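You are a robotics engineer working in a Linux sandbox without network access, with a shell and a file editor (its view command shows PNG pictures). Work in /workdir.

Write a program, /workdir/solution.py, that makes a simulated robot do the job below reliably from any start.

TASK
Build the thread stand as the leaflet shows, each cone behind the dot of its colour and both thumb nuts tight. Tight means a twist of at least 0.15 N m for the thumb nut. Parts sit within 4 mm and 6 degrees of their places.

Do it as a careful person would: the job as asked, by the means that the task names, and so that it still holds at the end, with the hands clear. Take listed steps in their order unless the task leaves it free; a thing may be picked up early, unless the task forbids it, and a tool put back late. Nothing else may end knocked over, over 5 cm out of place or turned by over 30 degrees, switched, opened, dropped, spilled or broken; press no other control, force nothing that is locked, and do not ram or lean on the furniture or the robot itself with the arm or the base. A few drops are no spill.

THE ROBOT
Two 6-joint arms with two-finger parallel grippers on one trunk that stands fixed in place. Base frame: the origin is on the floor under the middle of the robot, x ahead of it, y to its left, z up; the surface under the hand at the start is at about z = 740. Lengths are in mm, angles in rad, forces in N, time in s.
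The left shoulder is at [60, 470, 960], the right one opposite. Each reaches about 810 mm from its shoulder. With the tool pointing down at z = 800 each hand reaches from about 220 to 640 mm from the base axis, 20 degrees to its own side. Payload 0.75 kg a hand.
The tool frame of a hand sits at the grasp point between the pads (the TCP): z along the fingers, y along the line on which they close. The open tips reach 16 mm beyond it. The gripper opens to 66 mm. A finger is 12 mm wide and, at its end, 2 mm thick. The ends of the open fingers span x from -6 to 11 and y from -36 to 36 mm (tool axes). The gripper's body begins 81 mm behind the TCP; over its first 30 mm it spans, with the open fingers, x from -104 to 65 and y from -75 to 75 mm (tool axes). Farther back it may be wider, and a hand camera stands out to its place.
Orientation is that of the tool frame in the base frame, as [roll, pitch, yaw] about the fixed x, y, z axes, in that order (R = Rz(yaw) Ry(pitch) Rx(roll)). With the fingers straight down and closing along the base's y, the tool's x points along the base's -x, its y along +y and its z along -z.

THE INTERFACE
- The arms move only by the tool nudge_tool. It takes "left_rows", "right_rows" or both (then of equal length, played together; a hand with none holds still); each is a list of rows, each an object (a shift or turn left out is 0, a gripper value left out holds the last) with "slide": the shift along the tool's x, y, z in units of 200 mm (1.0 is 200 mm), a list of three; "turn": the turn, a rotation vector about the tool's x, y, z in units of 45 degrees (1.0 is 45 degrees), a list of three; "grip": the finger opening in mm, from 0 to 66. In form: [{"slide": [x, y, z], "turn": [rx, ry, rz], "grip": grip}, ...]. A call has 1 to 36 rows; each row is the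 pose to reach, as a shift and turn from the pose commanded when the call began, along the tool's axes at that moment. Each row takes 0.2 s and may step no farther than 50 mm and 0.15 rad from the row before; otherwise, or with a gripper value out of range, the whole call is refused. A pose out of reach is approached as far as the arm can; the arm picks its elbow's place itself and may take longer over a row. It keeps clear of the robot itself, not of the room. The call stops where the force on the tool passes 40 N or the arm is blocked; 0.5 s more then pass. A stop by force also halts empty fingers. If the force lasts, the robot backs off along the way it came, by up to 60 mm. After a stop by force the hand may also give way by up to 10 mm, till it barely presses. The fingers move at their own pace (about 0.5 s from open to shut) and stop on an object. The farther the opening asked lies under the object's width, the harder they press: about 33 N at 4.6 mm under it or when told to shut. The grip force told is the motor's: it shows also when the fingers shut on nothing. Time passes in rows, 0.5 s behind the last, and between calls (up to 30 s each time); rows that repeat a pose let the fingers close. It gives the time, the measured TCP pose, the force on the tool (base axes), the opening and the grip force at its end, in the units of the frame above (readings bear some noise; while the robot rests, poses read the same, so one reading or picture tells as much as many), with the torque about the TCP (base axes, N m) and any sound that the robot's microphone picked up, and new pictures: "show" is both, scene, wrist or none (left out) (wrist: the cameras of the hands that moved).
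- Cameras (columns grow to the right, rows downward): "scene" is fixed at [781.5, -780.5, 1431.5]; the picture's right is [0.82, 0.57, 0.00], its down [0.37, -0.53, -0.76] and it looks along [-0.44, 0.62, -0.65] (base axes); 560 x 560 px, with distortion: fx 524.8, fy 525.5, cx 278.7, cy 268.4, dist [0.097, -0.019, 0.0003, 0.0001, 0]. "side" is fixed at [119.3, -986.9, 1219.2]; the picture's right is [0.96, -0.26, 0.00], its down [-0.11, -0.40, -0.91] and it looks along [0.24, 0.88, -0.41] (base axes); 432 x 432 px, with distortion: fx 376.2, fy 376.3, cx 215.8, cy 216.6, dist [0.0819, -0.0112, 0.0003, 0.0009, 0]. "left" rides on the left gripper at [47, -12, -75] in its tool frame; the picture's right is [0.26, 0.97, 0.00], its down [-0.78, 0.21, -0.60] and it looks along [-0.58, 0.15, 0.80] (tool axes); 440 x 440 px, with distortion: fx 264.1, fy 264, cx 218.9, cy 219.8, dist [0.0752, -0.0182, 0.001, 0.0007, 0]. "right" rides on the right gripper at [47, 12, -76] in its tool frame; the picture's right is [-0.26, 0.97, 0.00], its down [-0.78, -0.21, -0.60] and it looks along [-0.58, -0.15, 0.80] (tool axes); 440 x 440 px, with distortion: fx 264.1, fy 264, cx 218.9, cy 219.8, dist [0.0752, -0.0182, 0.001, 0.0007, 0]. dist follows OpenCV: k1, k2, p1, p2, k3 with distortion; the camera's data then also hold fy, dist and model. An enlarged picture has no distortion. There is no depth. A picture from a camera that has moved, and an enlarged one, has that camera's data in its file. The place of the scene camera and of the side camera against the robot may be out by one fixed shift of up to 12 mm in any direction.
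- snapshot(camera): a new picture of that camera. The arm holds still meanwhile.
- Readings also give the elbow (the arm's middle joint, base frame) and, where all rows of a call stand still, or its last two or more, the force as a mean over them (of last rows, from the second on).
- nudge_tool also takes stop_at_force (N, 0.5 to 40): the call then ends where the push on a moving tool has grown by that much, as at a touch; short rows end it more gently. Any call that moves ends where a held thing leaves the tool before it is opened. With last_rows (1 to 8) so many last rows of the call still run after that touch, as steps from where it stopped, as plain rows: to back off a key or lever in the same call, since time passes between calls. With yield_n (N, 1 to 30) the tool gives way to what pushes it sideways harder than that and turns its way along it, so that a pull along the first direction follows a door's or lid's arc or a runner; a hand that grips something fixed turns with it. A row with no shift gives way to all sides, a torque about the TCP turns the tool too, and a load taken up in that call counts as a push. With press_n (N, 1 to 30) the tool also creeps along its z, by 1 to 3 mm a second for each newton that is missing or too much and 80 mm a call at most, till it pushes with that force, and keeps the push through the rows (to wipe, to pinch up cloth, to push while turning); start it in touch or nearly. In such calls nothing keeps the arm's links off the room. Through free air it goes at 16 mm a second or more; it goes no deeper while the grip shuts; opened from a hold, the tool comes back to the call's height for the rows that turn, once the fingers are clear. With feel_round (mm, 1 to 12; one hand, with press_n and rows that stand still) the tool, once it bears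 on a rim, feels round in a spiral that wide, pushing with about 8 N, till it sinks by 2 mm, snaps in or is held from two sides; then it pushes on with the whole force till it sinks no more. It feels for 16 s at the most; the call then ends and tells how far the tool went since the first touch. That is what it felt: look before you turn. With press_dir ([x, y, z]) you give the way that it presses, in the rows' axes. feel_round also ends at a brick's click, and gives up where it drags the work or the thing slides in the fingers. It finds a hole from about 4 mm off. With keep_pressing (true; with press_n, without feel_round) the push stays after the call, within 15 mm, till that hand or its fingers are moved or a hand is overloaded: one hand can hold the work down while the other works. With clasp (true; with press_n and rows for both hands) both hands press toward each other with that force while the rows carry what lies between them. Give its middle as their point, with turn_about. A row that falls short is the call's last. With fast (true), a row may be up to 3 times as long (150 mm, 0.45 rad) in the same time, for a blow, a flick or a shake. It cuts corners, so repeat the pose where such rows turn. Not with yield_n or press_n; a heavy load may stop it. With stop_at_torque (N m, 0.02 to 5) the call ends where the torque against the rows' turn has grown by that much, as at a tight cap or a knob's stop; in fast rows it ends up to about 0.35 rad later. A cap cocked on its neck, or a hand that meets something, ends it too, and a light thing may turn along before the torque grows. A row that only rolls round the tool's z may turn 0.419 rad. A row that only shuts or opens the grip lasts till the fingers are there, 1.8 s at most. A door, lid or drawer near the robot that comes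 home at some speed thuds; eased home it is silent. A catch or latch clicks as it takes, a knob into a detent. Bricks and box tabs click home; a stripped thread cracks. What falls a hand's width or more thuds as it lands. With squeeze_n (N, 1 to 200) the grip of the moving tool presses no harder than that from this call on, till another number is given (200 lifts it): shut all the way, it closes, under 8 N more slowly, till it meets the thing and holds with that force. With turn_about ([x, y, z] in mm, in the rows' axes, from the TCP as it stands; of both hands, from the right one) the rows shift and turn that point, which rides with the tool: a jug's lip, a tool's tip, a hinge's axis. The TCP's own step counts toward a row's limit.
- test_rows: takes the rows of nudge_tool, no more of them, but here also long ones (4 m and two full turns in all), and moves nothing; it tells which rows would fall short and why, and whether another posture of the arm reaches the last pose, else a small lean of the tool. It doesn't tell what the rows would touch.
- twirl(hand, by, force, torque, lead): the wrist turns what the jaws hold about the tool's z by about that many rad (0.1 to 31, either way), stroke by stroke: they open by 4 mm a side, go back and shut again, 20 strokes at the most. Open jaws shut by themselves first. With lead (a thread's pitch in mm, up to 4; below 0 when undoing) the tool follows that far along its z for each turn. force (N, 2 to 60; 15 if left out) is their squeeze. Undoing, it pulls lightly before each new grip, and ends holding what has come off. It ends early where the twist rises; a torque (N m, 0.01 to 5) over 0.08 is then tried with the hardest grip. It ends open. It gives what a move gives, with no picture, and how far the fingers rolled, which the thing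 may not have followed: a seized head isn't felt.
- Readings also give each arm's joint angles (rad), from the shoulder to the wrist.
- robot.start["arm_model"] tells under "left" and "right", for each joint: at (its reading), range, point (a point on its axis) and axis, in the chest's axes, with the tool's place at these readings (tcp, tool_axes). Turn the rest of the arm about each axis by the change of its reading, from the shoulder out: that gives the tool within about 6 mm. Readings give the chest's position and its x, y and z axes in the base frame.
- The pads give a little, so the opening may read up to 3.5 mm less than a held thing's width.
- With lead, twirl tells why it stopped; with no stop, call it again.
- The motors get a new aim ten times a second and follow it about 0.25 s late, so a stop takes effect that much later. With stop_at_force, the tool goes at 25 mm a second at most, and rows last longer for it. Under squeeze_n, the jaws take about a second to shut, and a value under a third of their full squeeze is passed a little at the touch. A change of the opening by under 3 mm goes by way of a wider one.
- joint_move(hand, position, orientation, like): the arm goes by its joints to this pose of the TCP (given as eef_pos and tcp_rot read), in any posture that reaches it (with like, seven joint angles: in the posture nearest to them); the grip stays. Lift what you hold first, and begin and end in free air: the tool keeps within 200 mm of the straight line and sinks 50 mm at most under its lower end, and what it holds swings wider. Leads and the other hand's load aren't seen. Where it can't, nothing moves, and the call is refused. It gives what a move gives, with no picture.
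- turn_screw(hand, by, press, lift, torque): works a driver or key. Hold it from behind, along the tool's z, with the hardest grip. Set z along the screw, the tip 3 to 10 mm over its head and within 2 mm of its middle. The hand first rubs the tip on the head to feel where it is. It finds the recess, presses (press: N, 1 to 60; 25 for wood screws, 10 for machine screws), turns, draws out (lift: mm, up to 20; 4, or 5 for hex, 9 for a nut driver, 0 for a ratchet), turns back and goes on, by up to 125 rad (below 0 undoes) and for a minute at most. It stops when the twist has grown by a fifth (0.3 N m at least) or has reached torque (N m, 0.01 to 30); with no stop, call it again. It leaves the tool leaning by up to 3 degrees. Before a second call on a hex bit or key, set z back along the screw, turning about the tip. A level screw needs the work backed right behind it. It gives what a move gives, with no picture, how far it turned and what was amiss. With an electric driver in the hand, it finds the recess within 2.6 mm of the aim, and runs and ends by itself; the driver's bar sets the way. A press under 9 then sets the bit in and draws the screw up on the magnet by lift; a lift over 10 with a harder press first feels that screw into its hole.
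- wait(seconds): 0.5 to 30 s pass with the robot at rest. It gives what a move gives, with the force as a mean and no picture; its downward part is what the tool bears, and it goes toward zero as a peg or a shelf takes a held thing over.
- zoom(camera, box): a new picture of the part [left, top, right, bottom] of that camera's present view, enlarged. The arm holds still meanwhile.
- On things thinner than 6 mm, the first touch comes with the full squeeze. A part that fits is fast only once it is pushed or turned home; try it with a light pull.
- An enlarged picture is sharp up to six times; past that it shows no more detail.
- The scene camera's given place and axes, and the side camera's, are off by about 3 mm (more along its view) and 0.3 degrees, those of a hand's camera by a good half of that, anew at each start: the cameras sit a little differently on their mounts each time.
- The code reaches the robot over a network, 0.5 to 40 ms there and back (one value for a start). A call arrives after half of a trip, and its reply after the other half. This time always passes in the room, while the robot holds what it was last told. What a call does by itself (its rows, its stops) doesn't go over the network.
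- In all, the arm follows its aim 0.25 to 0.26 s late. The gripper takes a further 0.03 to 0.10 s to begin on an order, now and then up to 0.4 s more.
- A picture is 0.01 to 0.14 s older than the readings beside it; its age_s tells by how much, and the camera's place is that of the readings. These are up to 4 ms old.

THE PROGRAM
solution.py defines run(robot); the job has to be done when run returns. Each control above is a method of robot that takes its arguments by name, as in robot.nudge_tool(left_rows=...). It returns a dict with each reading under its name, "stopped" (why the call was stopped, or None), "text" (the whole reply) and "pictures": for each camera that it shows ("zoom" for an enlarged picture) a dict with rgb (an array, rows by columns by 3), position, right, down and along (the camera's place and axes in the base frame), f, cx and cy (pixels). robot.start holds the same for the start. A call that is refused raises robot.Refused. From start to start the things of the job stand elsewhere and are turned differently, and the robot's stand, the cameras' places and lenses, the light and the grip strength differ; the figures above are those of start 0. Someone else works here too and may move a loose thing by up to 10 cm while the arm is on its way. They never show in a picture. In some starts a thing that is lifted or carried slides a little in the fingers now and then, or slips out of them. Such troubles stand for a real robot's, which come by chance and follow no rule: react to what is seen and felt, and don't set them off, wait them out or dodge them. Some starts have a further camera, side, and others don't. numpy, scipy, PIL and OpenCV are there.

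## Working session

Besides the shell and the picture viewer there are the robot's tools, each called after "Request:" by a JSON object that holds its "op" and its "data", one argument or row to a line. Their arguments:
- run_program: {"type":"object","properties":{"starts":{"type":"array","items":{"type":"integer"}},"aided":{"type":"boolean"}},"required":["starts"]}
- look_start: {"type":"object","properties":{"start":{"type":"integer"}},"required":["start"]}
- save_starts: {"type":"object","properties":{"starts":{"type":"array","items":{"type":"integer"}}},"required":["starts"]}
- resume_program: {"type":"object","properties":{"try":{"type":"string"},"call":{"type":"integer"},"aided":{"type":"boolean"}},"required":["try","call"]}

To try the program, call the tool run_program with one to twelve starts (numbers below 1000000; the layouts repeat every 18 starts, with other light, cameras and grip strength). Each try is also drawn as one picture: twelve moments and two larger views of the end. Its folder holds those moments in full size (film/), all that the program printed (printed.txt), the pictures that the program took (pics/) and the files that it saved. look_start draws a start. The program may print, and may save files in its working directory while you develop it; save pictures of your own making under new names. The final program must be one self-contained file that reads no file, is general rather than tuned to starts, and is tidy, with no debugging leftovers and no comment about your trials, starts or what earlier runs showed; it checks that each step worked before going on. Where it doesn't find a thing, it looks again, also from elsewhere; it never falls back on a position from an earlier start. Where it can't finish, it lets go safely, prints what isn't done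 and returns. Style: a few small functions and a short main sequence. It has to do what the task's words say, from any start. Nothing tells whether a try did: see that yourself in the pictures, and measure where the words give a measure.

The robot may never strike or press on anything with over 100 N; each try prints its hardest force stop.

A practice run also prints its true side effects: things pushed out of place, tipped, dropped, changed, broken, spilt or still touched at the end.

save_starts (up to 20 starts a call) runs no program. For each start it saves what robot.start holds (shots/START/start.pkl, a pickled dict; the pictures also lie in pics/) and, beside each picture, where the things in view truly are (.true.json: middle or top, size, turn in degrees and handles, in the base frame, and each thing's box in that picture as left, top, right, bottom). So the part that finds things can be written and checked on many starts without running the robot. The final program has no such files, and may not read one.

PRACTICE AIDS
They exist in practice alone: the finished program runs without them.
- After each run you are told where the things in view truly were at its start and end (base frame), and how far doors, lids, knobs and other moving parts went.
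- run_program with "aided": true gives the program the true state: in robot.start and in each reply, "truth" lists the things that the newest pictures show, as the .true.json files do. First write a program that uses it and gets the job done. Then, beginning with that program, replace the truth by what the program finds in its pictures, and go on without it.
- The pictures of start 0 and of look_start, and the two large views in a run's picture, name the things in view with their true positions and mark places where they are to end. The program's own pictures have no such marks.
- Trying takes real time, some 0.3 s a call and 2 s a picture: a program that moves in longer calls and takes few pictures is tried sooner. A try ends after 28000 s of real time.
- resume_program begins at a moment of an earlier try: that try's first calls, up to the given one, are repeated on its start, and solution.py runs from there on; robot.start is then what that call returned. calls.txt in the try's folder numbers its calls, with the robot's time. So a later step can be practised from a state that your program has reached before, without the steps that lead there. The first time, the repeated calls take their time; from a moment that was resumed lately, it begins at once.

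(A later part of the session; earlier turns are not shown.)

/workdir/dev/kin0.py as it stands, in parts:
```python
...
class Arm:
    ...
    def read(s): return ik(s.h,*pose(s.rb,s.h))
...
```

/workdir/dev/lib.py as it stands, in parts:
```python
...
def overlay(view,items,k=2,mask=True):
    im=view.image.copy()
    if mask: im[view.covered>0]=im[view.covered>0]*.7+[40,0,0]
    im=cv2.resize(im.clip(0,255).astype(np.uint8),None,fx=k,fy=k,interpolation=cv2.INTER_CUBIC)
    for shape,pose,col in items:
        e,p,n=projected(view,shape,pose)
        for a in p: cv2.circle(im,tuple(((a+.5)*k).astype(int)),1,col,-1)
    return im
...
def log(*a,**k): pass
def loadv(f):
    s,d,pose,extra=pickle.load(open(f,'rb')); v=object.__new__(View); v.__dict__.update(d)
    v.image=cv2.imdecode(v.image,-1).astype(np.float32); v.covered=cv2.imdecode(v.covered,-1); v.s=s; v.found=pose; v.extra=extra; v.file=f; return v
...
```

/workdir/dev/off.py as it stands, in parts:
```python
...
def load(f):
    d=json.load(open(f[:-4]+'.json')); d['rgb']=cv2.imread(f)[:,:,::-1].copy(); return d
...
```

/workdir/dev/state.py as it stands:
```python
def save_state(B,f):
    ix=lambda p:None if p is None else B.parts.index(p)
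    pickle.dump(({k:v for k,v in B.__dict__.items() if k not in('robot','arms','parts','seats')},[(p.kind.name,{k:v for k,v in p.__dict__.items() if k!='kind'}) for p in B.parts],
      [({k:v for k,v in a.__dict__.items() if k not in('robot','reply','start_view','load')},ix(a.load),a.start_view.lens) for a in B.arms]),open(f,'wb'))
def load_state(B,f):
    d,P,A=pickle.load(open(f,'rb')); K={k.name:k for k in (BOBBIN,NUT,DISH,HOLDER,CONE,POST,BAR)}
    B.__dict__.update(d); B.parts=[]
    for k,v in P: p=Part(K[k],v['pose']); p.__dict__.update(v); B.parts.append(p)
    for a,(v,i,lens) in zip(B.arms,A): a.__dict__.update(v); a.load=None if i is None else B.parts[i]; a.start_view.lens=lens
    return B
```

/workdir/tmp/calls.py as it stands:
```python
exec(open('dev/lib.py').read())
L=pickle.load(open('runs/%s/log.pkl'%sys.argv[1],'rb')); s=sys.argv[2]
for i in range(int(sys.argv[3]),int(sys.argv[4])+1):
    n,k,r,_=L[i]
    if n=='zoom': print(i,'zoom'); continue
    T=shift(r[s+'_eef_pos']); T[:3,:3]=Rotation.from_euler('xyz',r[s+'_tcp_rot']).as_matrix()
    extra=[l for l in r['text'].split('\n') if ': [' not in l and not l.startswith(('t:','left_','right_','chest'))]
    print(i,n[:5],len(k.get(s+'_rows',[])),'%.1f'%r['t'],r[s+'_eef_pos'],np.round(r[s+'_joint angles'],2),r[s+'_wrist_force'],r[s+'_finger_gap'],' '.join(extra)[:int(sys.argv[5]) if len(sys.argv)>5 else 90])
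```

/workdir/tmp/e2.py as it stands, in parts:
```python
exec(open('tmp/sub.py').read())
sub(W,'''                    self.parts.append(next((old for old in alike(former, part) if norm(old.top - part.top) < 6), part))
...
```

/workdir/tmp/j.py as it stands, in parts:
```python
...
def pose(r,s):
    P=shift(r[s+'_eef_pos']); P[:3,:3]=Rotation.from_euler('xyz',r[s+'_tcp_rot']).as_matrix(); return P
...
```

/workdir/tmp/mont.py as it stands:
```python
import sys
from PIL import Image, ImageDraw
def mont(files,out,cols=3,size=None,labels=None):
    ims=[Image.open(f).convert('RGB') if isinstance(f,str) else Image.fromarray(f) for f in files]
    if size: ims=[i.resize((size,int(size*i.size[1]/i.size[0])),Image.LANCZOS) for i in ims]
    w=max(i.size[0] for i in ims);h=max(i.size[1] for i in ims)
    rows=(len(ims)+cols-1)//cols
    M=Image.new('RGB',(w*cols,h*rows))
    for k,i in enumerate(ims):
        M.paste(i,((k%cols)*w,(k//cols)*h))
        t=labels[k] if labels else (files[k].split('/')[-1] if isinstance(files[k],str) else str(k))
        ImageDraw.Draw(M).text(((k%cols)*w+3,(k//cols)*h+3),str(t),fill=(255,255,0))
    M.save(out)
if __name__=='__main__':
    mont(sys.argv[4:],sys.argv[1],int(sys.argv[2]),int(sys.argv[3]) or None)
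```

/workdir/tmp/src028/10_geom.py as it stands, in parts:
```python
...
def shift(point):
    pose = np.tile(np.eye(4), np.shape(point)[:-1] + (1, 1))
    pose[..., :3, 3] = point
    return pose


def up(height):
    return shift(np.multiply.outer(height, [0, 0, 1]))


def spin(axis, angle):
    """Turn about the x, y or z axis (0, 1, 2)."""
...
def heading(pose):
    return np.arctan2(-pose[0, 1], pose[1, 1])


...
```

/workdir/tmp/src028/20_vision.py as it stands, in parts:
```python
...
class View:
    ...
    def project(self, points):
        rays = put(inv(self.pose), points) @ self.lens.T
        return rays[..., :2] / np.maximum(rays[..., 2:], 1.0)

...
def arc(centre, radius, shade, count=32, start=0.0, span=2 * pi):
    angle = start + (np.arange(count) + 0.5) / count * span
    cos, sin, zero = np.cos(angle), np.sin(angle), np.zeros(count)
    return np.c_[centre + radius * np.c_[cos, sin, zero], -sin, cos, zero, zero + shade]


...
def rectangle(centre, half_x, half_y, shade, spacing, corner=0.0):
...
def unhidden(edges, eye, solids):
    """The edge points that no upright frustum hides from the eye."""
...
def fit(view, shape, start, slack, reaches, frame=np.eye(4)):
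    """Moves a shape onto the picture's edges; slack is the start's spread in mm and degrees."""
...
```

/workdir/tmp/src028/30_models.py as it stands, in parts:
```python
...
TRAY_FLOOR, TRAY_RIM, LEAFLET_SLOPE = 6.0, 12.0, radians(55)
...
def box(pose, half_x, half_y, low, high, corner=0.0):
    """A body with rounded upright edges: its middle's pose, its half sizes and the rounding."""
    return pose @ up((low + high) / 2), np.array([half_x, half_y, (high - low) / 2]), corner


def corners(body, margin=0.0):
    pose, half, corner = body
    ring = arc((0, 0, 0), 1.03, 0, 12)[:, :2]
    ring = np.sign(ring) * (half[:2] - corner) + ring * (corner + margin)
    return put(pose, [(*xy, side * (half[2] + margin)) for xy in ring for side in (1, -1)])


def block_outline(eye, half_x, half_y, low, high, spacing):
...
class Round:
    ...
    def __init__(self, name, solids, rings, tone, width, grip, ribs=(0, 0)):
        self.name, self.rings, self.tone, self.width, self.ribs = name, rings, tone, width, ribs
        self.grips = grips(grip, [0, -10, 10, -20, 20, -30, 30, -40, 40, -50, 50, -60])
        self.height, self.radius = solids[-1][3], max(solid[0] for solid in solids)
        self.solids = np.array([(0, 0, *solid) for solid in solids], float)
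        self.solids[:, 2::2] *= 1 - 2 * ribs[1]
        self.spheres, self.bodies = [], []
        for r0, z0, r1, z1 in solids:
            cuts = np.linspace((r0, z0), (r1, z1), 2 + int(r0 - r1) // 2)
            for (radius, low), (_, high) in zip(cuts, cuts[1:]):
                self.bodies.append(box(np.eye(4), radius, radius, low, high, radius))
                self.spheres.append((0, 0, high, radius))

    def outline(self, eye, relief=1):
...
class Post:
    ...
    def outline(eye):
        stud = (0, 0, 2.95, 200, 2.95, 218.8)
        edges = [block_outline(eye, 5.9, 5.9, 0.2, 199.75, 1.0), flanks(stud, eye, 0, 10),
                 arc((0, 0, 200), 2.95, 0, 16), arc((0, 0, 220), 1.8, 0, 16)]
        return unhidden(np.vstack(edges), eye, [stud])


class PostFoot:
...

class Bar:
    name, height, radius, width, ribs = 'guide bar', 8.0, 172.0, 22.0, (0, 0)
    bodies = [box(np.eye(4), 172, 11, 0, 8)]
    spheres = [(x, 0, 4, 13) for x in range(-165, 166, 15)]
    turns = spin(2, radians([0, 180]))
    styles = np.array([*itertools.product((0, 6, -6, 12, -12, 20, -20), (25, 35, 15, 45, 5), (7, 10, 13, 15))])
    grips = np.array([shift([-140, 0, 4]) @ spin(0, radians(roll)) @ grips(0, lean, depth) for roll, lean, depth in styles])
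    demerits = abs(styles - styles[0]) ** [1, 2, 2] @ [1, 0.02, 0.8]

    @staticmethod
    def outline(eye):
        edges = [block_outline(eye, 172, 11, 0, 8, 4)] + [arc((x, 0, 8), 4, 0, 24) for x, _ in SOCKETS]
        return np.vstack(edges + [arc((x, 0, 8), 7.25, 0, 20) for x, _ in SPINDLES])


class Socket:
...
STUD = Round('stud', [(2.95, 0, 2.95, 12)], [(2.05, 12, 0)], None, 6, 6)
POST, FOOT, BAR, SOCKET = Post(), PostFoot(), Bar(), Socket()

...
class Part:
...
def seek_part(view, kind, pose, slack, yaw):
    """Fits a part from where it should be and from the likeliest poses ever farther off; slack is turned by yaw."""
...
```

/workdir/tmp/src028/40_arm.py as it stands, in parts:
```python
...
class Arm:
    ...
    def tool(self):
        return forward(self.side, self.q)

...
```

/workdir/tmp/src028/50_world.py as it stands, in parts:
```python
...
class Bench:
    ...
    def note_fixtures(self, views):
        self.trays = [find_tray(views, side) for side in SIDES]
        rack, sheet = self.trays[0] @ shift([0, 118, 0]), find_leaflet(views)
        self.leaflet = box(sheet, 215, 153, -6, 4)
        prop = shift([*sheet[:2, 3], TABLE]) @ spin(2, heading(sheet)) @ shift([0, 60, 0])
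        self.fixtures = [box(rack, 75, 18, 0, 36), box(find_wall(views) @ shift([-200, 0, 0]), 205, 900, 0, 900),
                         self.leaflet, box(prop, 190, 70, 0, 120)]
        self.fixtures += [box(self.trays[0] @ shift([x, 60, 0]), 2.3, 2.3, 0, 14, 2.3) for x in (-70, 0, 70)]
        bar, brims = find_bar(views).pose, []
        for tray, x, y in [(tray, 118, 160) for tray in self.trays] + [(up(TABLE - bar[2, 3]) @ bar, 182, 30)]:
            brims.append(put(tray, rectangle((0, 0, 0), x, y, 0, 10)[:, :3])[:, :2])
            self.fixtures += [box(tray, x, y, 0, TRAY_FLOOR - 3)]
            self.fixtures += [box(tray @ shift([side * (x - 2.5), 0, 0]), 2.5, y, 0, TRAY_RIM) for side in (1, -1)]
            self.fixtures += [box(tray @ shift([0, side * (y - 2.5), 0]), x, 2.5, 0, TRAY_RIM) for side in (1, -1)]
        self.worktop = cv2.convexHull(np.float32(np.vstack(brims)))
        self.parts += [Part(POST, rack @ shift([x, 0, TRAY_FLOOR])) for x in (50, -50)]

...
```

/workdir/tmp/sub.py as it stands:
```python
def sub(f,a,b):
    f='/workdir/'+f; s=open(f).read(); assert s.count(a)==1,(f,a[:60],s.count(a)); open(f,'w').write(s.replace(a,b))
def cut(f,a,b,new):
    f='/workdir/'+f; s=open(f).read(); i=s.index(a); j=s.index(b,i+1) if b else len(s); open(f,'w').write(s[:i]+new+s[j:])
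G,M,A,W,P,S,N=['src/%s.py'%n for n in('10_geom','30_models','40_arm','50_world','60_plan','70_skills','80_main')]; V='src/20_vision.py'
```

View /workdir/tmp/a.png

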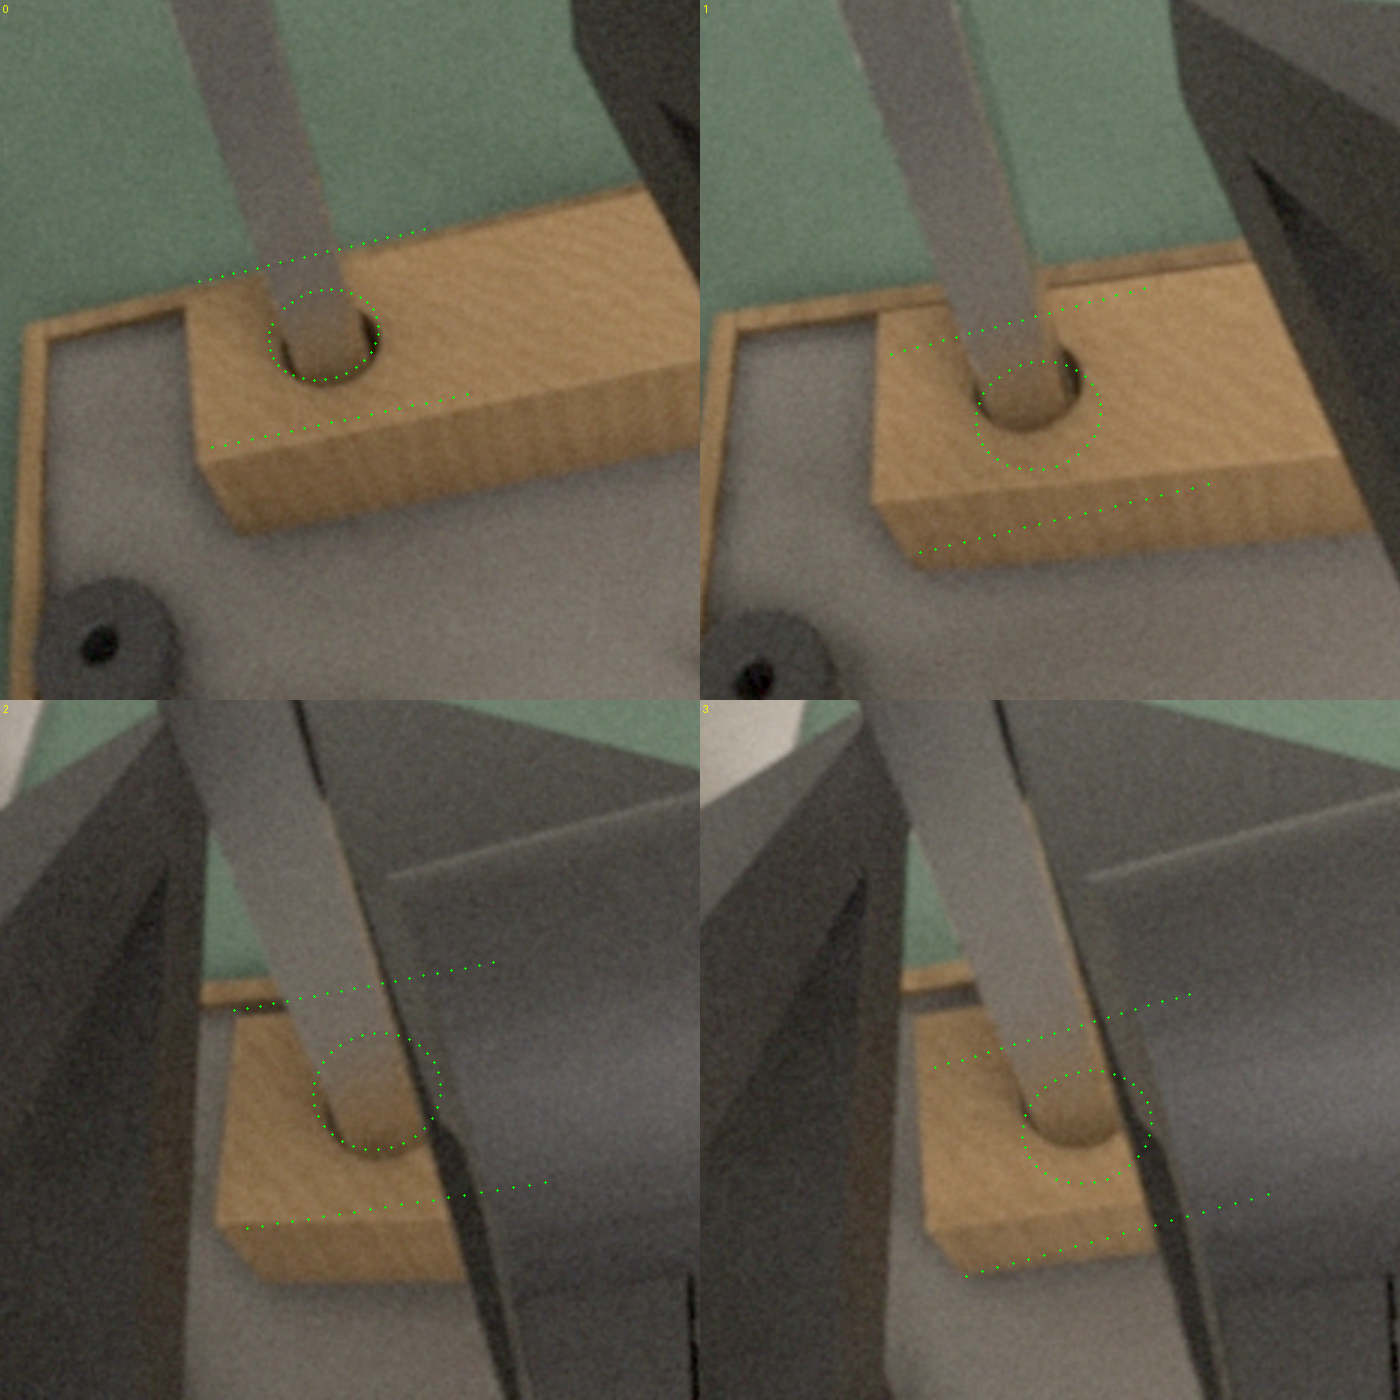

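```bash
cd /workdir && grep -B3 "^582 " runs/028_start3/out.txt | cut -c1-100; grep "^582 " runs/028_start3/out.txt | sed 's/.*@//'; grep "^335 " runs/028_start5/out.txt | sed 's/.*@//'; grep -B9 "not on its stud" runs/028_start73/out.txt | cut -c1-150;  grep -B9 "not on its stud" runs/028_start81/out.txt | cut -c1-150; python3 tmp/mont.py tmp/a.png 4 380 runs/028_start73/m1168.jpg runs/028_start73/t1168.jpg runs/028_start81/m1088.jpg runs/028_start81/t1088.jpg runs/028_start5/t0653.jpg runs/028_start3/t0918.jpg runs/028_start3/t0934.jpg runs/028_start3/t0748.jpg
```

```text
579 510s hold [-39.9 0.1 80.9] [28.4 0.1] 45.50
581 514s measure cone left 0.98 93 [ 0. 0.1 -0.1] 0.39
581 514s hold [-40. 0.2 81. ] [28.4 0.1] 45.50
582 517s TROUBLE stopped in row 12 (left hand): the force on the tool passed its limit at 40 N (the 
persist>fit_on>fetch>pick>glide>follow>send
persist>fit_on>fetch>pick>glide>follow>send
1155 1029s steer [ 0.3 -0.5 1.7]
1155 1029s nut z 1.66
1157 1034s stroke 0.04 2.78 23.80 24.30 None
1160 1039s measure thumb nut left 0.58 103 [-0.4 -0.7 -0.9] 1.76
1161 1040s steer [ 0.4 1.1 -1.6]
1162 1041s steer [-0.4 -0.9 1.2]
1162 1041s nut z 0.77
1165 1046s stroke inf 2.24 22.90 24.20 None
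1168 1050s measure thumb nut left 0.21 16 [ -3. -6.4 -10.4] 2.23
1168 1050s TROUBLE the thumb nut is not on its stud @persist>tighten>wind_back
1074 947s nut z 0.14
1076 952s stroke 0.06 2.78 23.80 30.00 None
1079 956s measure thumb nut left 0.59 106 [ 0.2 -0.5 0. ] 1.45
1080 958s steer [ 0.2 0.6 -2.4]
1081 959s steer [ 2.2 -1.4 1.4]
1082 960s steer [ 0.7 0.1 -0.1]
1082 960s nut z 0.15
1085 965s stroke inf 2.08 23.20 30.40 None
1088 969s measure thumb nut left 0.21 26 [-12.2 4.7 5.6] 1.55
1088 969s TROUBLE the thumb nut is not on its stud @persist>tighten>wind_back
```

View /workdir/tmp/a.png

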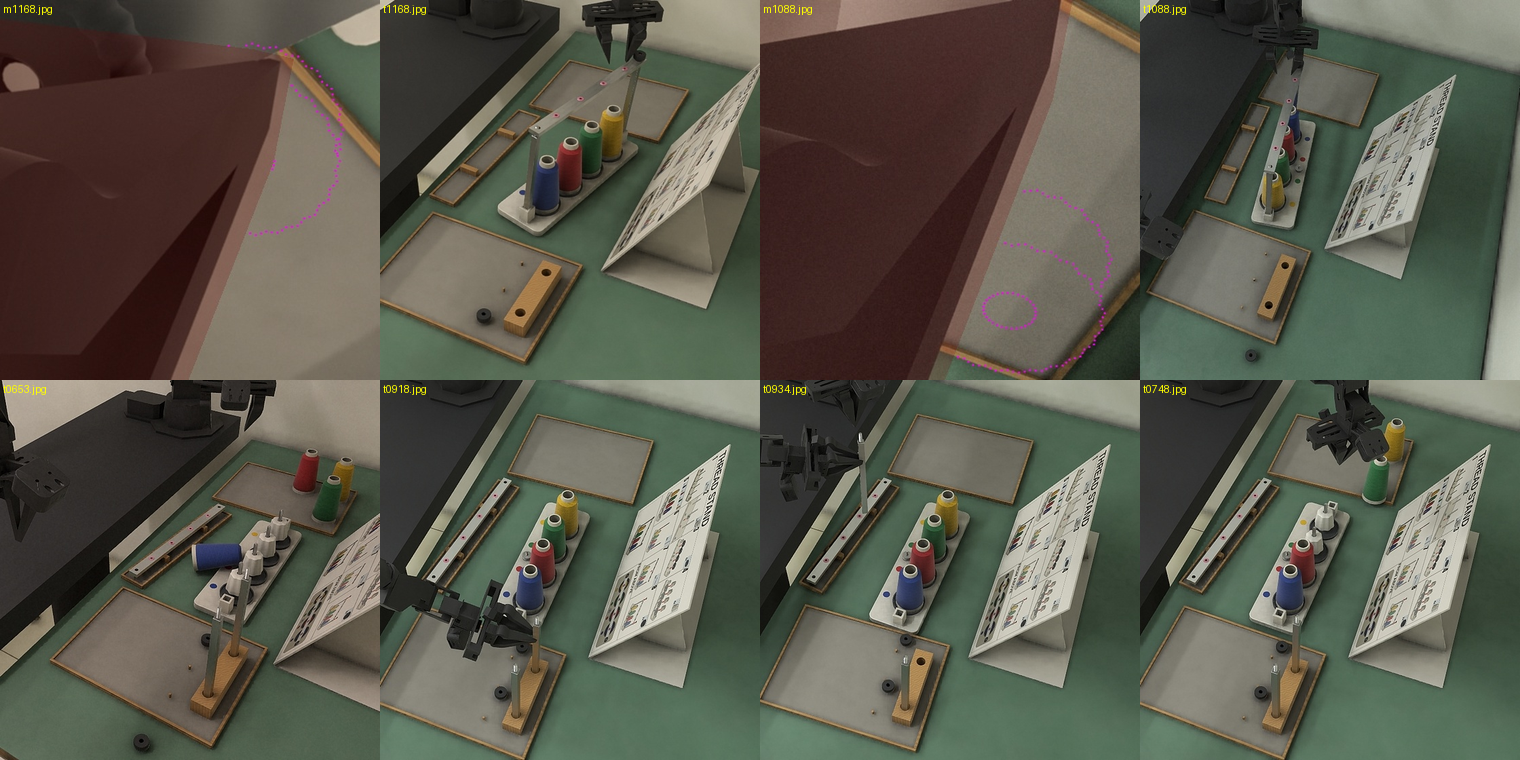

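```bash
cd /workdir && python3 tmp/calls.py 028_start73 left 1156 1167 400; python3 tmp/calls.py 028_start81 left 1082 1087 400; python3 - <<'E'
import pickle
for R,c in (('028_start73',1165),('028_start81',1085)):
    L=pickle.load(open(f'/workdir/runs/{R}/log.pkl','rb')); print(L[c][1]); print(L[c-1][2]['left_tcp_rot'],L[c][2]['left_tcp_rot'])
E
```

```text
1156 nudge 1 1030.0 [496.4, 220.9, 984.7] [0.5  0.53 0.   1.06 0.05 1.56 2.8 ] [17.1, -8.9, 2.3] 23.8 
1157 nudge 16 1033.8 [495.8, 221.1, 984.9] [ 0.5   0.53  0.    1.06  0.06  1.56 -2.79] [6.1, -3.6, 0.3] 23.8 
1158 nudge 1 1034.7 [496.2, 220.9, 985.3] [ 0.5   0.53  0.    1.06  0.06  1.56 -2.79] [17.5, -11.2, 3.2] 35.9 
1159 nudge 17 1038.6 [495.1, 222.0, 986.1] [0.5  0.52 0.   1.06 0.05 1.56 2.8 ] [11.6, -5.4, 0.2] 35.9 
1160 zoom
1161 nudge 2 1040.2 [495.6, 218.8, 987.3] [0.5  0.53 0.   1.05 0.05 1.56 2.81] [-8.2, 5.1, -1.0] 35.9 
1162 nudge 2 1041.1 [496.6, 221.0, 984.1] [0.5  0.53 0.   1.05 0.04 1.56 2.8 ] [3.7, -2.5, 5.4] 35.9 
1163 nudge 1 1042.0 [496.8, 221.7, 984.2] [0.5  0.53 0.   1.05 0.05 1.56 2.8 ] [-2.6, 1.8, 2.5] 24.0 
1164 nudge 16 1045.4 [497.2, 222.4, 982.5] [ 0.5   0.54  0.    1.05  0.05  1.56 -2.24] [-2.7, 2.0, -0.4] 22.9 stopped in row 15 (left hand): the torque grew by the amount asked; the commanded pose is now the measured one
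1165 joint 0 1046.1 [497.3, 222.5, 982.4] [ 0.5   0.54  0.    1.05  0.05  1.56 -2.24] [5.7, -2.7, 6.3] 22.9 
1166 nudge 1 1047.0 [497.1, 222.7, 981.7] [ 0.5   0.54  0.    1.05  0.05  1.56 -2.24] [5.9, -2.9, 4.2] 35.9 
1167 nudge 15 1050.5 [480.7, 198.7, 980.5] [0.55 0.54 0.   1.06 0.07 1.57 2.8 ] [5.0, -10.2, 9.4] 34.1 
1082 nudge 2 959.9 [342.1, 161.2, 984.6] [ 0.86  0.23  0.    1.52 -0.06  1.41  2.8 ] [-5.8, 6.7, -2.0] 35.9 
1083 nudge 1 960.8 [342.3, 161.2, 984.7] [ 0.86  0.23  0.    1.52 -0.07  1.41  2.8 ] [-4.5, 5.2, 0.0] 23.2 
1084 nudge 16 964.1 [344.8, 161.2, 984.0] [ 0.86  0.24  0.    1.51 -0.07  1.41 -2.08] [1.0, -0.2, 1.5] 23.2 stopped in row 14 (left hand): the torque grew by the amount asked; the commanded pose is now the measured one
1085 joint 0 964.9 [345.9, 161.3, 984.0] [ 0.86  0.24  0.    1.51 -0.07  1.41 -2.09] [-5.0, 8.4, 12.2] 23.2 
1086 nudge 1 965.9 [347.0, 159.0, 979.5] [ 0.86  0.25  0.    1.51 -0.07  1.4  -2.08] [0.6, 1.5, 6.2] 35.1 
1087 nudge 15 969.4 [323.4, 138.1, 977.1] [ 0.92  0.26  0.    1.51 -0.04  1.4   2.78] [-7.6, -6.3, 1.2] 33.8 
{'hand': 'left', 'position': [496.87693556445237, 222.26517595779765, 987.4421494704594], 'orientation': [3.1129982516962222, 0.037275703979551045, 0.4007044043121937], 'like': [0.496, 0.538, 0.0, 1.052, 0.047, 1.562, -2.241]}
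[3.12, 0.045, 0.407] [3.121, 0.044, 0.405]
{'hand': 'left', 'position': [345.88912211976555, 156.5649694753485, 981.2604680667571], 'orientation': [-3.096211247018583, -0.05036532669880045, 0.1831953292892985], 'like': [0.859, 0.241, 0.0, 1.511, -0.07, 1.414, -2.082]}
[-3.088, -0.047, 0.19] [-3.089, -0.049, 0.189]
```

```bash
cd /workdir && for x in "3 left 747 748" "73 left 221 222" "73 left 519 520" "73 left 717 719" "81 right 358 360" "84 left 464 466" "87 left 421 423"; do set -- $x; echo "-- $1"; awk -v c=$4 '$1<=c' runs/028_start$1/out.txt | grep measure | tail -1 | cut -c1-60; python3 tmp/calls.py 028_start$1 $2 $(($3-1)) $4 200 | grep -v zoom | sed -E 's/\[ ?-?[0-9]\.[0-9]* +[^]]*\]//' | cut -c1-230; done; python3 tmp/mont.py tmp/a.png 4 380 runs/028_start73/t0222.jpg runs/028_start73/t0520.jpg runs/028_start73/t0719.jpg runs/028_start81/t0360.jpg runs/028_start81/t0836.jpg runs/028_start84/t0466.jpg runs/028_start87/t0423.jpg
```

```text
-- 3
748 637s TROUBLE stopped in row 8 (left hand): the held thin
746 nudge 4 634.6 [539.5, 352.9, 878.7]  [2.1, -1.6, -7.8] 46.0 stops so far: 1, the hardest at 40 N
748 nudge 10 636.7 [480.0, 140.8, 992.6]  [19.3, -13.0, 1.9] 0.0 stops so far: 1, the hardest at 40 N stopped in row 8 (left hand): the held thing left the tool; the commanded pose is now the measured one
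-- 73
222 198s TROUBLE stopped in row 10 (left hand): the held thi
220 nudge 5 195.2 [332.9, -0.5, 810.0]  [0.5, 0.2, -6.8] 16.1 
222 nudge 10 198.3 [485.7, 170.2, 898.8]  [-11.5, 7.4, -2.9] 0.0 stopped in row 10 (left hand): the held thing left the tool; the commanded pose is now the measured one
-- 73
520 460s TROUBLE stopped in row 8 (left hand): the held thin
518 nudge 5 458.1 [641.6, 339.0, 819.1]  [5.4, -1.1, -6.7] 39.2 
520 nudge 10 460.3 [563.2, 162.8, 918.2]  [7.8, -1.9, 1.5] 0.0 stopped in row 8 (left hand): the held thing left the tool; the commanded pose is now the measured one
-- 73
719 617s TROUBLE stopped in row 5 (left hand): the held thin
716 nudge 2 613.3 [436.4, 339.6, 835.8]  [-4.9, 2.5, -1.8] 57.6 
717 nudge 1 614.7 [436.6, 339.1, 836.2]  [-2.9, 1.0, -0.5] 45.8 
719 nudge 5 616.9 [434.6, 338.3, 880.6]  [-4.3, 1.6, -0.7] 0.0 stopped in row 5 (left hand): the held thing left the tool; the commanded pose is now the measured one
-- 81
360 296s TROUBLE stopped in row 16 (right hand): the held th
358 nudge 4 291.9 [611.1, -439.4, 804.8]  [3.4, 0.5, -7.9] 15.8 
360 nudge 16 295.8 [385.9, -108.3, 913.8]  [-0.9, -0.6, -4.6] 0.0 heard: thud stopped in row 16 (right hand): the held thing left the tool; the commanded pose is now the measured one
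-- 84
466 446s TROUBLE stopped in row 5 (left hand): the held thin
463 nudge 2 442.0 [441.8, 354.5, 836.7]  [2.4, 0.4, -7.8] 57.7 
464 nudge 1 443.5 [441.8, 354.0, 837.2]  [4.0, -0.4, 0.3] 45.8 
466 nudge 5 445.7 [441.9, 351.2, 883.1]  [3.4, -0.9, 1.3] 0.0 stopped in row 5 (left hand): the held thing left the tool; the commanded pose is now the measured one
-- 87
422 402s measure cone left 0.85 128 [ 0.6 -0. 0.4] 0.73
420 nudge 3 400.0 [479.9, 490.3, 835.7]  [2.2, 0.6, 4.4] 58.0 
421 nudge 1 401.5 [480.0, 490.3, 835.3]  [-5.7, -0.4, 5.3] 47.0 
423 nudge 5 403.3 [481.6, 489.7, 881.2]  [-0.4, 0.2, -6.5] 37.0 
```

View /workdir/tmp/a.png

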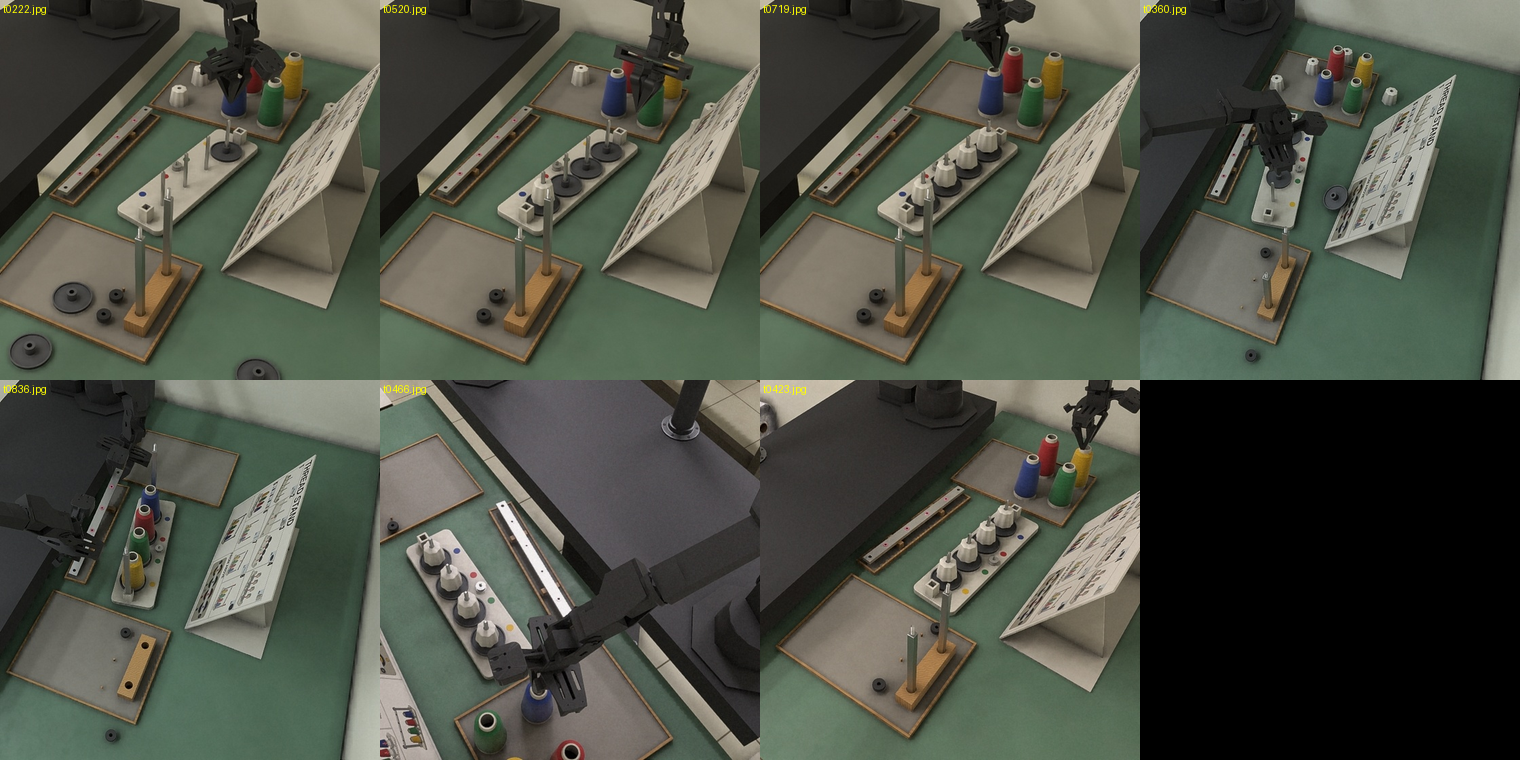

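```bash
cd /workdir && cat > tmp/t48.py <<'E'
exec(open('dev/lib.py').read())
V=[]
for R in sorted(glob.glob('runs/02[68]*')):
    n=0
    for f in sorted(glob.glob(R+'/v*.pkl')):
        h=pickle.load(open(f,'rb'))
        if h[0].startswith('measure post right') and h[3][0][2,3]<810 and h[3][0][1,3]<-150 and h[3][0][0,3]>460 and (h[3][0][2,3]<752 or h[3][3]): V.append(f)
pickle.dump(V,open('tmp/postviews.pkl','wb')); print(len(V))
def shape(hx,hy,r,z):
    def f(eye):
        e=np.vstack([arc((0,0,z),r,-1,32),rectangle((-50,0,z),hx,hy,0,1.5,1.0)])
        return unhidden(e,eye,[(0,0,7.5,0,7.5,200)])
    return f
S=[]
for f in V:
    v=loadv(f); start,tool,base,held,spread,rise=v.extra
    if spread==12:
        v.start=start@spin(2,pi*(abs(tool[2,2])<.6)); S.append(v)
        hull=np.zeros_like(v.covered); cv2.fillConvexPoly(hull,cv2.convexHull(v.project(corners(box(start,6,6,0,30),2.5)).astype(np.int32)),255); v.covered[hull>0]=0
S=S[::3]; print(len(S))
P=[75,20,9,30]
def score(P): return np.mean([fit(v,shape(*P),v.start,[8,8,1,.5,.5,3],[14,9,5,3,2]).share for v in S])
for i,vals in ((1,(19,20,21,22)),(0,(68,70,72,75)),(2,(8.5,9,9.5,10)),(3,(26,28,30,32,34))):
    sc=[score(P[:i]+[x]+P[i+1:]) for x in vals]; P[i]=vals[np.argmax(sc)]; print(vals,np.round(sc,2))
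mont([overlay(v,[(shape(*P),fit(v,shape(*P),v.start,[8,8,1,.5,.5,3],[14,9,5,3,2]).pose,(255,0,255))],1) for v in S[:6]],'tmp/a.png',3)
E
python3 tmp/t48.py
```

```text
161
13
(19, 20, 21, 22) [0.84 0.79 0.51 0.46]
(68, 70, 72, 75) [0.71 0.73 0.81 0.84]
(8.5, 9, 9.5, 10) [0.85 0.84 0.82 0.8 ]
(26, 28, 30, 32, 34) [0.87 0.87 0.85 0.82 0.82]
```

View /workdir/tmp/a.png

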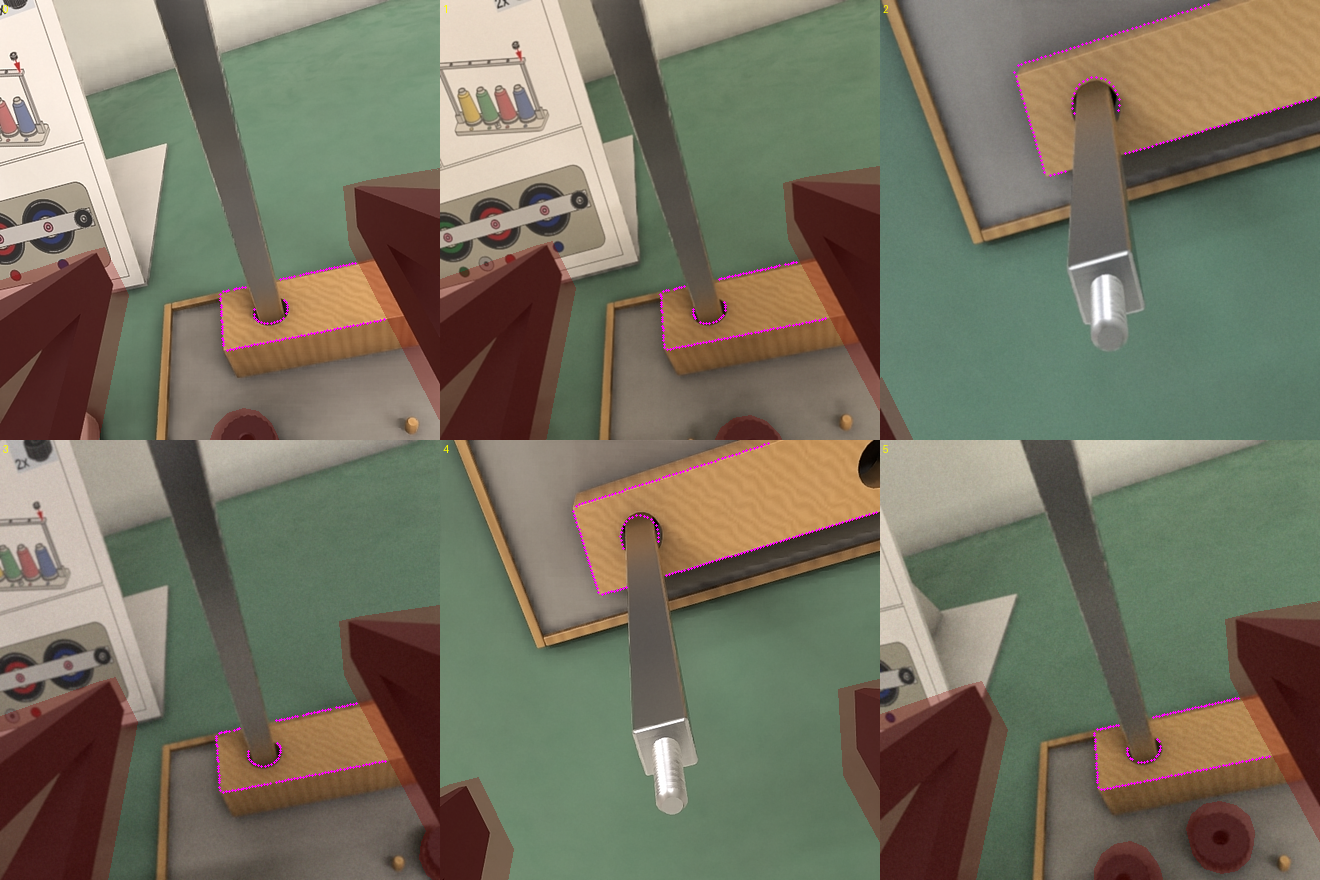

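```bash
cd /workdir && python3 - <<'E'
s=open('tmp/t48.py').read()
s=s.replace("rectangle((-50,0,z),hx,hy,0,1.5,1.0)","block_outline(eye+[50,0,0],hx,hy,0,z,1.5)-[50,0,0,0,0,0,0]").replace("return unhidden(e,eye,[(0,0,7.5,0,7.5,200)])","p=POST.outline(eye); return np.vstack([unhidden(e,eye,[(0,0,7.5,z-2,7.5,200)]),p[p[:,2]>z+3]])")
s=s.replace("P=[75,20,9,30]","P=[75,19,9,30]").replace("((1,(19,20,21,22)),(0,(68,70,72,75)),(2,(8.5,9,9.5,10)),(3,(26,28,30,32,34)))","((3,(28,30,31,32,34)),(1,(18,19,19.5,20,21)),(0,(73,74,75,76,77)),(2,(8.5,8.8,9,9.5)),(3,(28,30,31,32,34)))").replace("[8,8,1,.5,.5,3]","[8,8,3,.5,.5,3]")
s+="\nprint([round(fit(v,shape(*P),v.start,[8,8,3,.5,.5,3],[14,9,5,3,2]).pose[2,3],1) for v in S])"
open('tmp/t49.py','w').write(s)
E
python3 tmp/t49.py
```

```text
161
13
(28, 30, 31, 32, 34) [0.68 0.67 0.67 0.66 0.61]
(18, 19, 19.5, 20, 21) [0.85 0.68 0.68 0.65 0.59]
(73, 74, 75, 76, 77) [0.76 0.78 0.85 0.78 0.74]
(8.5, 8.8, 9, 9.5) [0.83 0.85 0.85 0.79]
(28, 30, 31, 32, 34) [0.85 0.79 0.76 0.74 0.7 ]
[np.float64(745.3), np.float64(745.0), np.float64(745.0), np.float64(744.1), np.float64(747.6), np.float64(744.7), np.float64(745.5), np.float64(746.7), np.float64(746.1), np.float64(745.8), np.float64(745.0), np.float64(745.0), np.float64(743.9)]
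```

```bash
cd /workdir && cat > tmp/e3.py <<'E'
exec(open('tmp/sub.py').read())
sub(M,'''class Bar:
''','''class Rack:
    """A post together with the wooden block in which it stands."""
    name, height, radius, ribs = 'rack', 27.0, 18.0, (0, 0)

    def outline(self, eye):
        block, post = block_outline(eye + [50, 0, 0], 75, 18, 0, self.height, 1.5), Post.outline(eye)
        block[:, 0] -= 50
        edges = np.vstack([block, arc((0, 0, self.height), 8.9, -1)])
        return np.vstack([unhidden(edges, eye, [(0, 0, 7.5, 25, 7.5, 200)]), post[post[:, 2] > 31]])


class Bar:
''')
sub(M,"POST, FOOT, BAR, SOCKET = Post(), PostFoot(), Bar(), Socket()","POST, FOOT, RACK, BAR, SOCKET = Post(), PostFoot(), Rack(), Bar(), Socket()")
sub(M,"-40, 40, -50, 50, -60])","-40, 40, -50, 50, -60, 60, -70, 72, 84])")
sub(W,"self.parts += [Part(POST, rack @ shift([x, 0, TRAY_FLOOR])) for x in (50, -50)]","self.parts += [Part(POST, rack @ spin(2, yaw) @ shift([50, 0, TRAY_FLOOR])) for yaw in (0, pi)]")
E
python3 tmp/e3.py; (python3 dev/replay.py 028_start5 552,653 > /dev/null 2>&1 &) ; cat > tmp/t50.py <<'E'
exec(open('dev/lib.py').read())
V=pickle.load(open('tmp/postviews.pkl','rb')); last=None; out=''
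def unmask(v,start):
    hull=np.zeros_like(v.covered); cv2.fillConvexPoly(hull,cv2.convexHull(v.project(corners(box(start,6,6,0,30),2.5)).astype(np.int32)),255); v.covered[hull>0]=0
for f in V:
    v=loadv(f); start,tool,base,held,spread,rise=v.extra; side=abs(tool[2,2])<.6
    if f[:16]!=last: print(out); out=f[9:16]; last=f[:16]
    def M(pose,spread,tilt=.65,rise=4): return seek_part(v,RACK,pose,[spread,spread,rise,tilt,tilt,5],heading(inv(pose)@tool))
    if spread==12: pose=start@spin(2,pi*side); out+=' |'
    if not held:
        unmask(v,start); m=M(pose,spread); out+=' %.0f(%.0f,%.0f,%.0f)'%(100*m.share,*(m.pose-pose)[:3,3]); pose=m.pose
    elif start[2,3]>770: out+=' home%.0f/up%.0f'%(100*M(pose,3,rise=1).share,100*M(up(start[2,3]-746)@pose,3,4).share)
print(out)
E
python3 tmp/t50.py
```

```text
start45 | 85(-1,-2,2) 95(-0,-0,-1) | 90(-0,0,1) 99(-0,-0,-0) home65/up49 | 92(-0,-1,0) 87(1,1,0) home69/up58
start47 | 90(0,-0,1) 94(-0,0,-0) home64/up56 | 89(-0,1,1) 86(1,0,-0) home58/up58
start48 | 87(-1,4,2) 99(-0,-0,-0) home68/up65 | 86(-0,0,-0) 87(0,1,-0) home74/up73
start49 | 91(1,-4,1) 92(-1,-0,-0) home67/up53 | 91(-0,-2,1) 85(1,1,-1) home57/up65
start55 | 94(-0,1,0) 93(-0,-0,-2) home64/up57 | 84(0,1,-0) 82(1,0,0) home64/up61
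start59 | 91(-0,-3,2) 97(-1,-0,-1) home53/up63 | 92(1,-1,2) 88(1,1,0) home61/up66
start60 | 92(0,7,3) 95(-0,-0,-2) home60/up54 | 87(-0,1,-0) 93(1,0,0) home67/up66
start64 | 90(-1,2,1) 91(0,-0,-1) home80/up60 | 85(-1,-1,0) 86(1,-1,-1) home71/up60
start70 | 94(-0,3,2) 94(-0,-1,-1) home61/up65 | 90(2,2,0) 87(1,-0,1) home69/up50
start3/ | 91(1,2,3) 92(-1,-0,-0) home77/up79 home76/up50
start72 | 84(1,-4,2) 92(-0,0,-1) home68/up55 | 86(1,-1,1) 81(1,0,0) home61/up58
start73 | 91(-0,3,1) 93(-0,-0,-1) 95(-0,-0,0) 95(0,-0,-0) home66/up49 | 90(0,1,1) 86(-0,2,-0) home70/up59
start78 | 89(-1,4,3) 86(-0,-1,-1) home66/up65 | 89(-1,-1,-1) 91(0,1,0) home60/up64
start80 | 95(1,-1,3) 93(0,0,-2) 92(0,-0,1) home85/up66 | 92(2,-2,1) 88(0,1,-1) home72/up57
start81 | 86(-0,-2,2) 90(-0,0,-1) home73/up76 | 87(-0,-1,0) 83(1,-0,0) home71/up55
start82 | 92(-2,2,1) 88(-0,0,-1) home66/up85 | 90(-0,-0,0) 87(0,0,0) home60/up66
start84 | 89(-3,3,0) 91(-1,0,-1) home64/up47 | 90(-2,1,-0) 84(1,-0,-0) home72/up51
start85 | 88(1,-4,2) 92(-0,-0,-1) 95(0,0,-0) home83/up75 | 93(1,-2,1) 86(1,1,1) home65/up65
start87 | 88(-1,-0,0) 89(-1,0,-1) 92(1,0,-1) home46/up87
start88 | 90(-1,1,1) 91(-0,0,-1) home56/up68 | 90(-0,-2,-0) 82(1,1,1) home66/up54
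```

```bash
cd /workdir && cat > tmp/e4.py <<'E'
exec(open('tmp/sub.py').read())
cut(M,'class Rack:','class Bar:','''class Rack:
    """The wooden block, in the frame of a post that stands in it."""
    name, height, radius, ribs = 'rack', 27.0, 18.0, (0, 0)

    def outline(self, eye):
        block = block_outline(eye + [50, 0, 0], 75, 18, 0, self.height, 1.5)
        block[:, 0] -= 50
        return unhidden(np.vstack([block, arc((0, 0, self.height), 8.9, -1)]), eye, [(0, 0, 7.5, 25, 7.5, 200)])


''')
s=open('tmp/t50.py').read()
s=s[:s.index("    elif start")]+"""    elif start[2,3]>770:
        a,b=M(pose,3,rise=1),M(up(start[2,3]-746)@pose,3,4); out+=' home%.0f@%.0f/up%.0f@%.0f'%(100*a.share,norm((a.pose-pose)[:3,3]),100*b.share,b.pose[2,3]-pose[2,3])
print(out)
"""
open('tmp/t50.py','w').write(s)
E
python3 tmp/e4.py; python3 tmp/t50.py
```

```text
start45 | 92(-1,-2,2) 100(-0,-0,-1) | 99(0,0,1) 100(-0,-0,-0) home96@1/up50@26 | 100(-0,-1,0) 99(0,1,1) home99@1/up60@39
start47 | 98(0,-0,1) 100(-0,0,-0) home94@1/up100@14 | 99(-0,1,1) 99(1,0,0) home97@1/up63@39
start48 | 94(-1,4,2) 100(-0,-0,-1) home97@1/up70@24 | 100(-0,0,-0) 100(0,1,0) home98@0/up97@1Traceback (most recent call last):
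  File "/workdir/tmp/t50.py", line 13, in <module>
    a,b=M(pose,3,rise=1),M(up(start[2,3]-746)@pose,3,4); out+=' home%.0f@%.0f/up%.0f@%.0f'%(100*a.share,norm((a.pose-pose)[:3,3]),100*b.share,b.pose[2,3]-pose[2,3])
                         ~^^^^^^^^^^^^^^^^^^^^^^^^^^^^^
  File "/workdir/tmp/t50.py", line 8, in M
    def M(pose,spread,tilt=.65,rise=4): return seek_part(v,RACK,pose,[spread,spread,rise,tilt,tilt,5],heading(inv(pose)@tool))
                                               ~~~~~~~~~^^^^^^^^^^^^^^^^^^^^^^^^^^^^^^^^^^^^^^^^^^^^^^^^^^^^^^^^^^^^^^^^^^^^^^
  File "/workdir/src/30_models.py", line 303, in seek_part
    match = fit_part(view, kind, start, slack, reaches, frame)
  File "/workdir/src/30_models.py", line 286, in fit_part
    return max((fit(view, kind.outline, start, slack, reaches, frame) for start in starts), key=lambda match: match.count)
  File "/workdir/src/30_models.py", line 286, in <genexpr>
    return max((fit(view, kind.outline, start, slack, reaches, frame) for start in starts), key=lambda match: match.count)
                ~~~^^^^^^^^^^^^^^^^^^^^^^^^^^^^^^^^^^^^^^^^^^^^^^^^^^
  File "/workdir/src/20_vision.py", line 165, in fit
    edges, pixels, normals = projected(view, shape, varied(start, step, frame))
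                             ~~~~~~~~~^^^^^^^^^^^^^^^^^^^^^^^^^^^^^^^^^^^^^^^^^
  File "/workdir/src/20_vision.py", line 126, in projected
    keep = keep[view.shows(pixels[keep])]
                ~~~~~~~~~~^^^^^^^^^^^^^^
  File "/workdir/src/20_vision.py", line 31, in shows
    return (pixels.min(-1) > 3) & (pixels.max(-1) < self.size - 4) & (self.sample(pixels, self.covered) == 0)
                                                                      ~~~~~~~~~~~^^^^^^^^^^^^^^^^^^^^^^
  File "/workdir/src/20_vision.py", line 25, in sample
    grid = np.clip(pixels, -9, 9999).astype(np.float32).reshape(len(pixels), -1, 2)
ValueError: cannot reshape array of size 0 into shape (0,newaxis,2)
```

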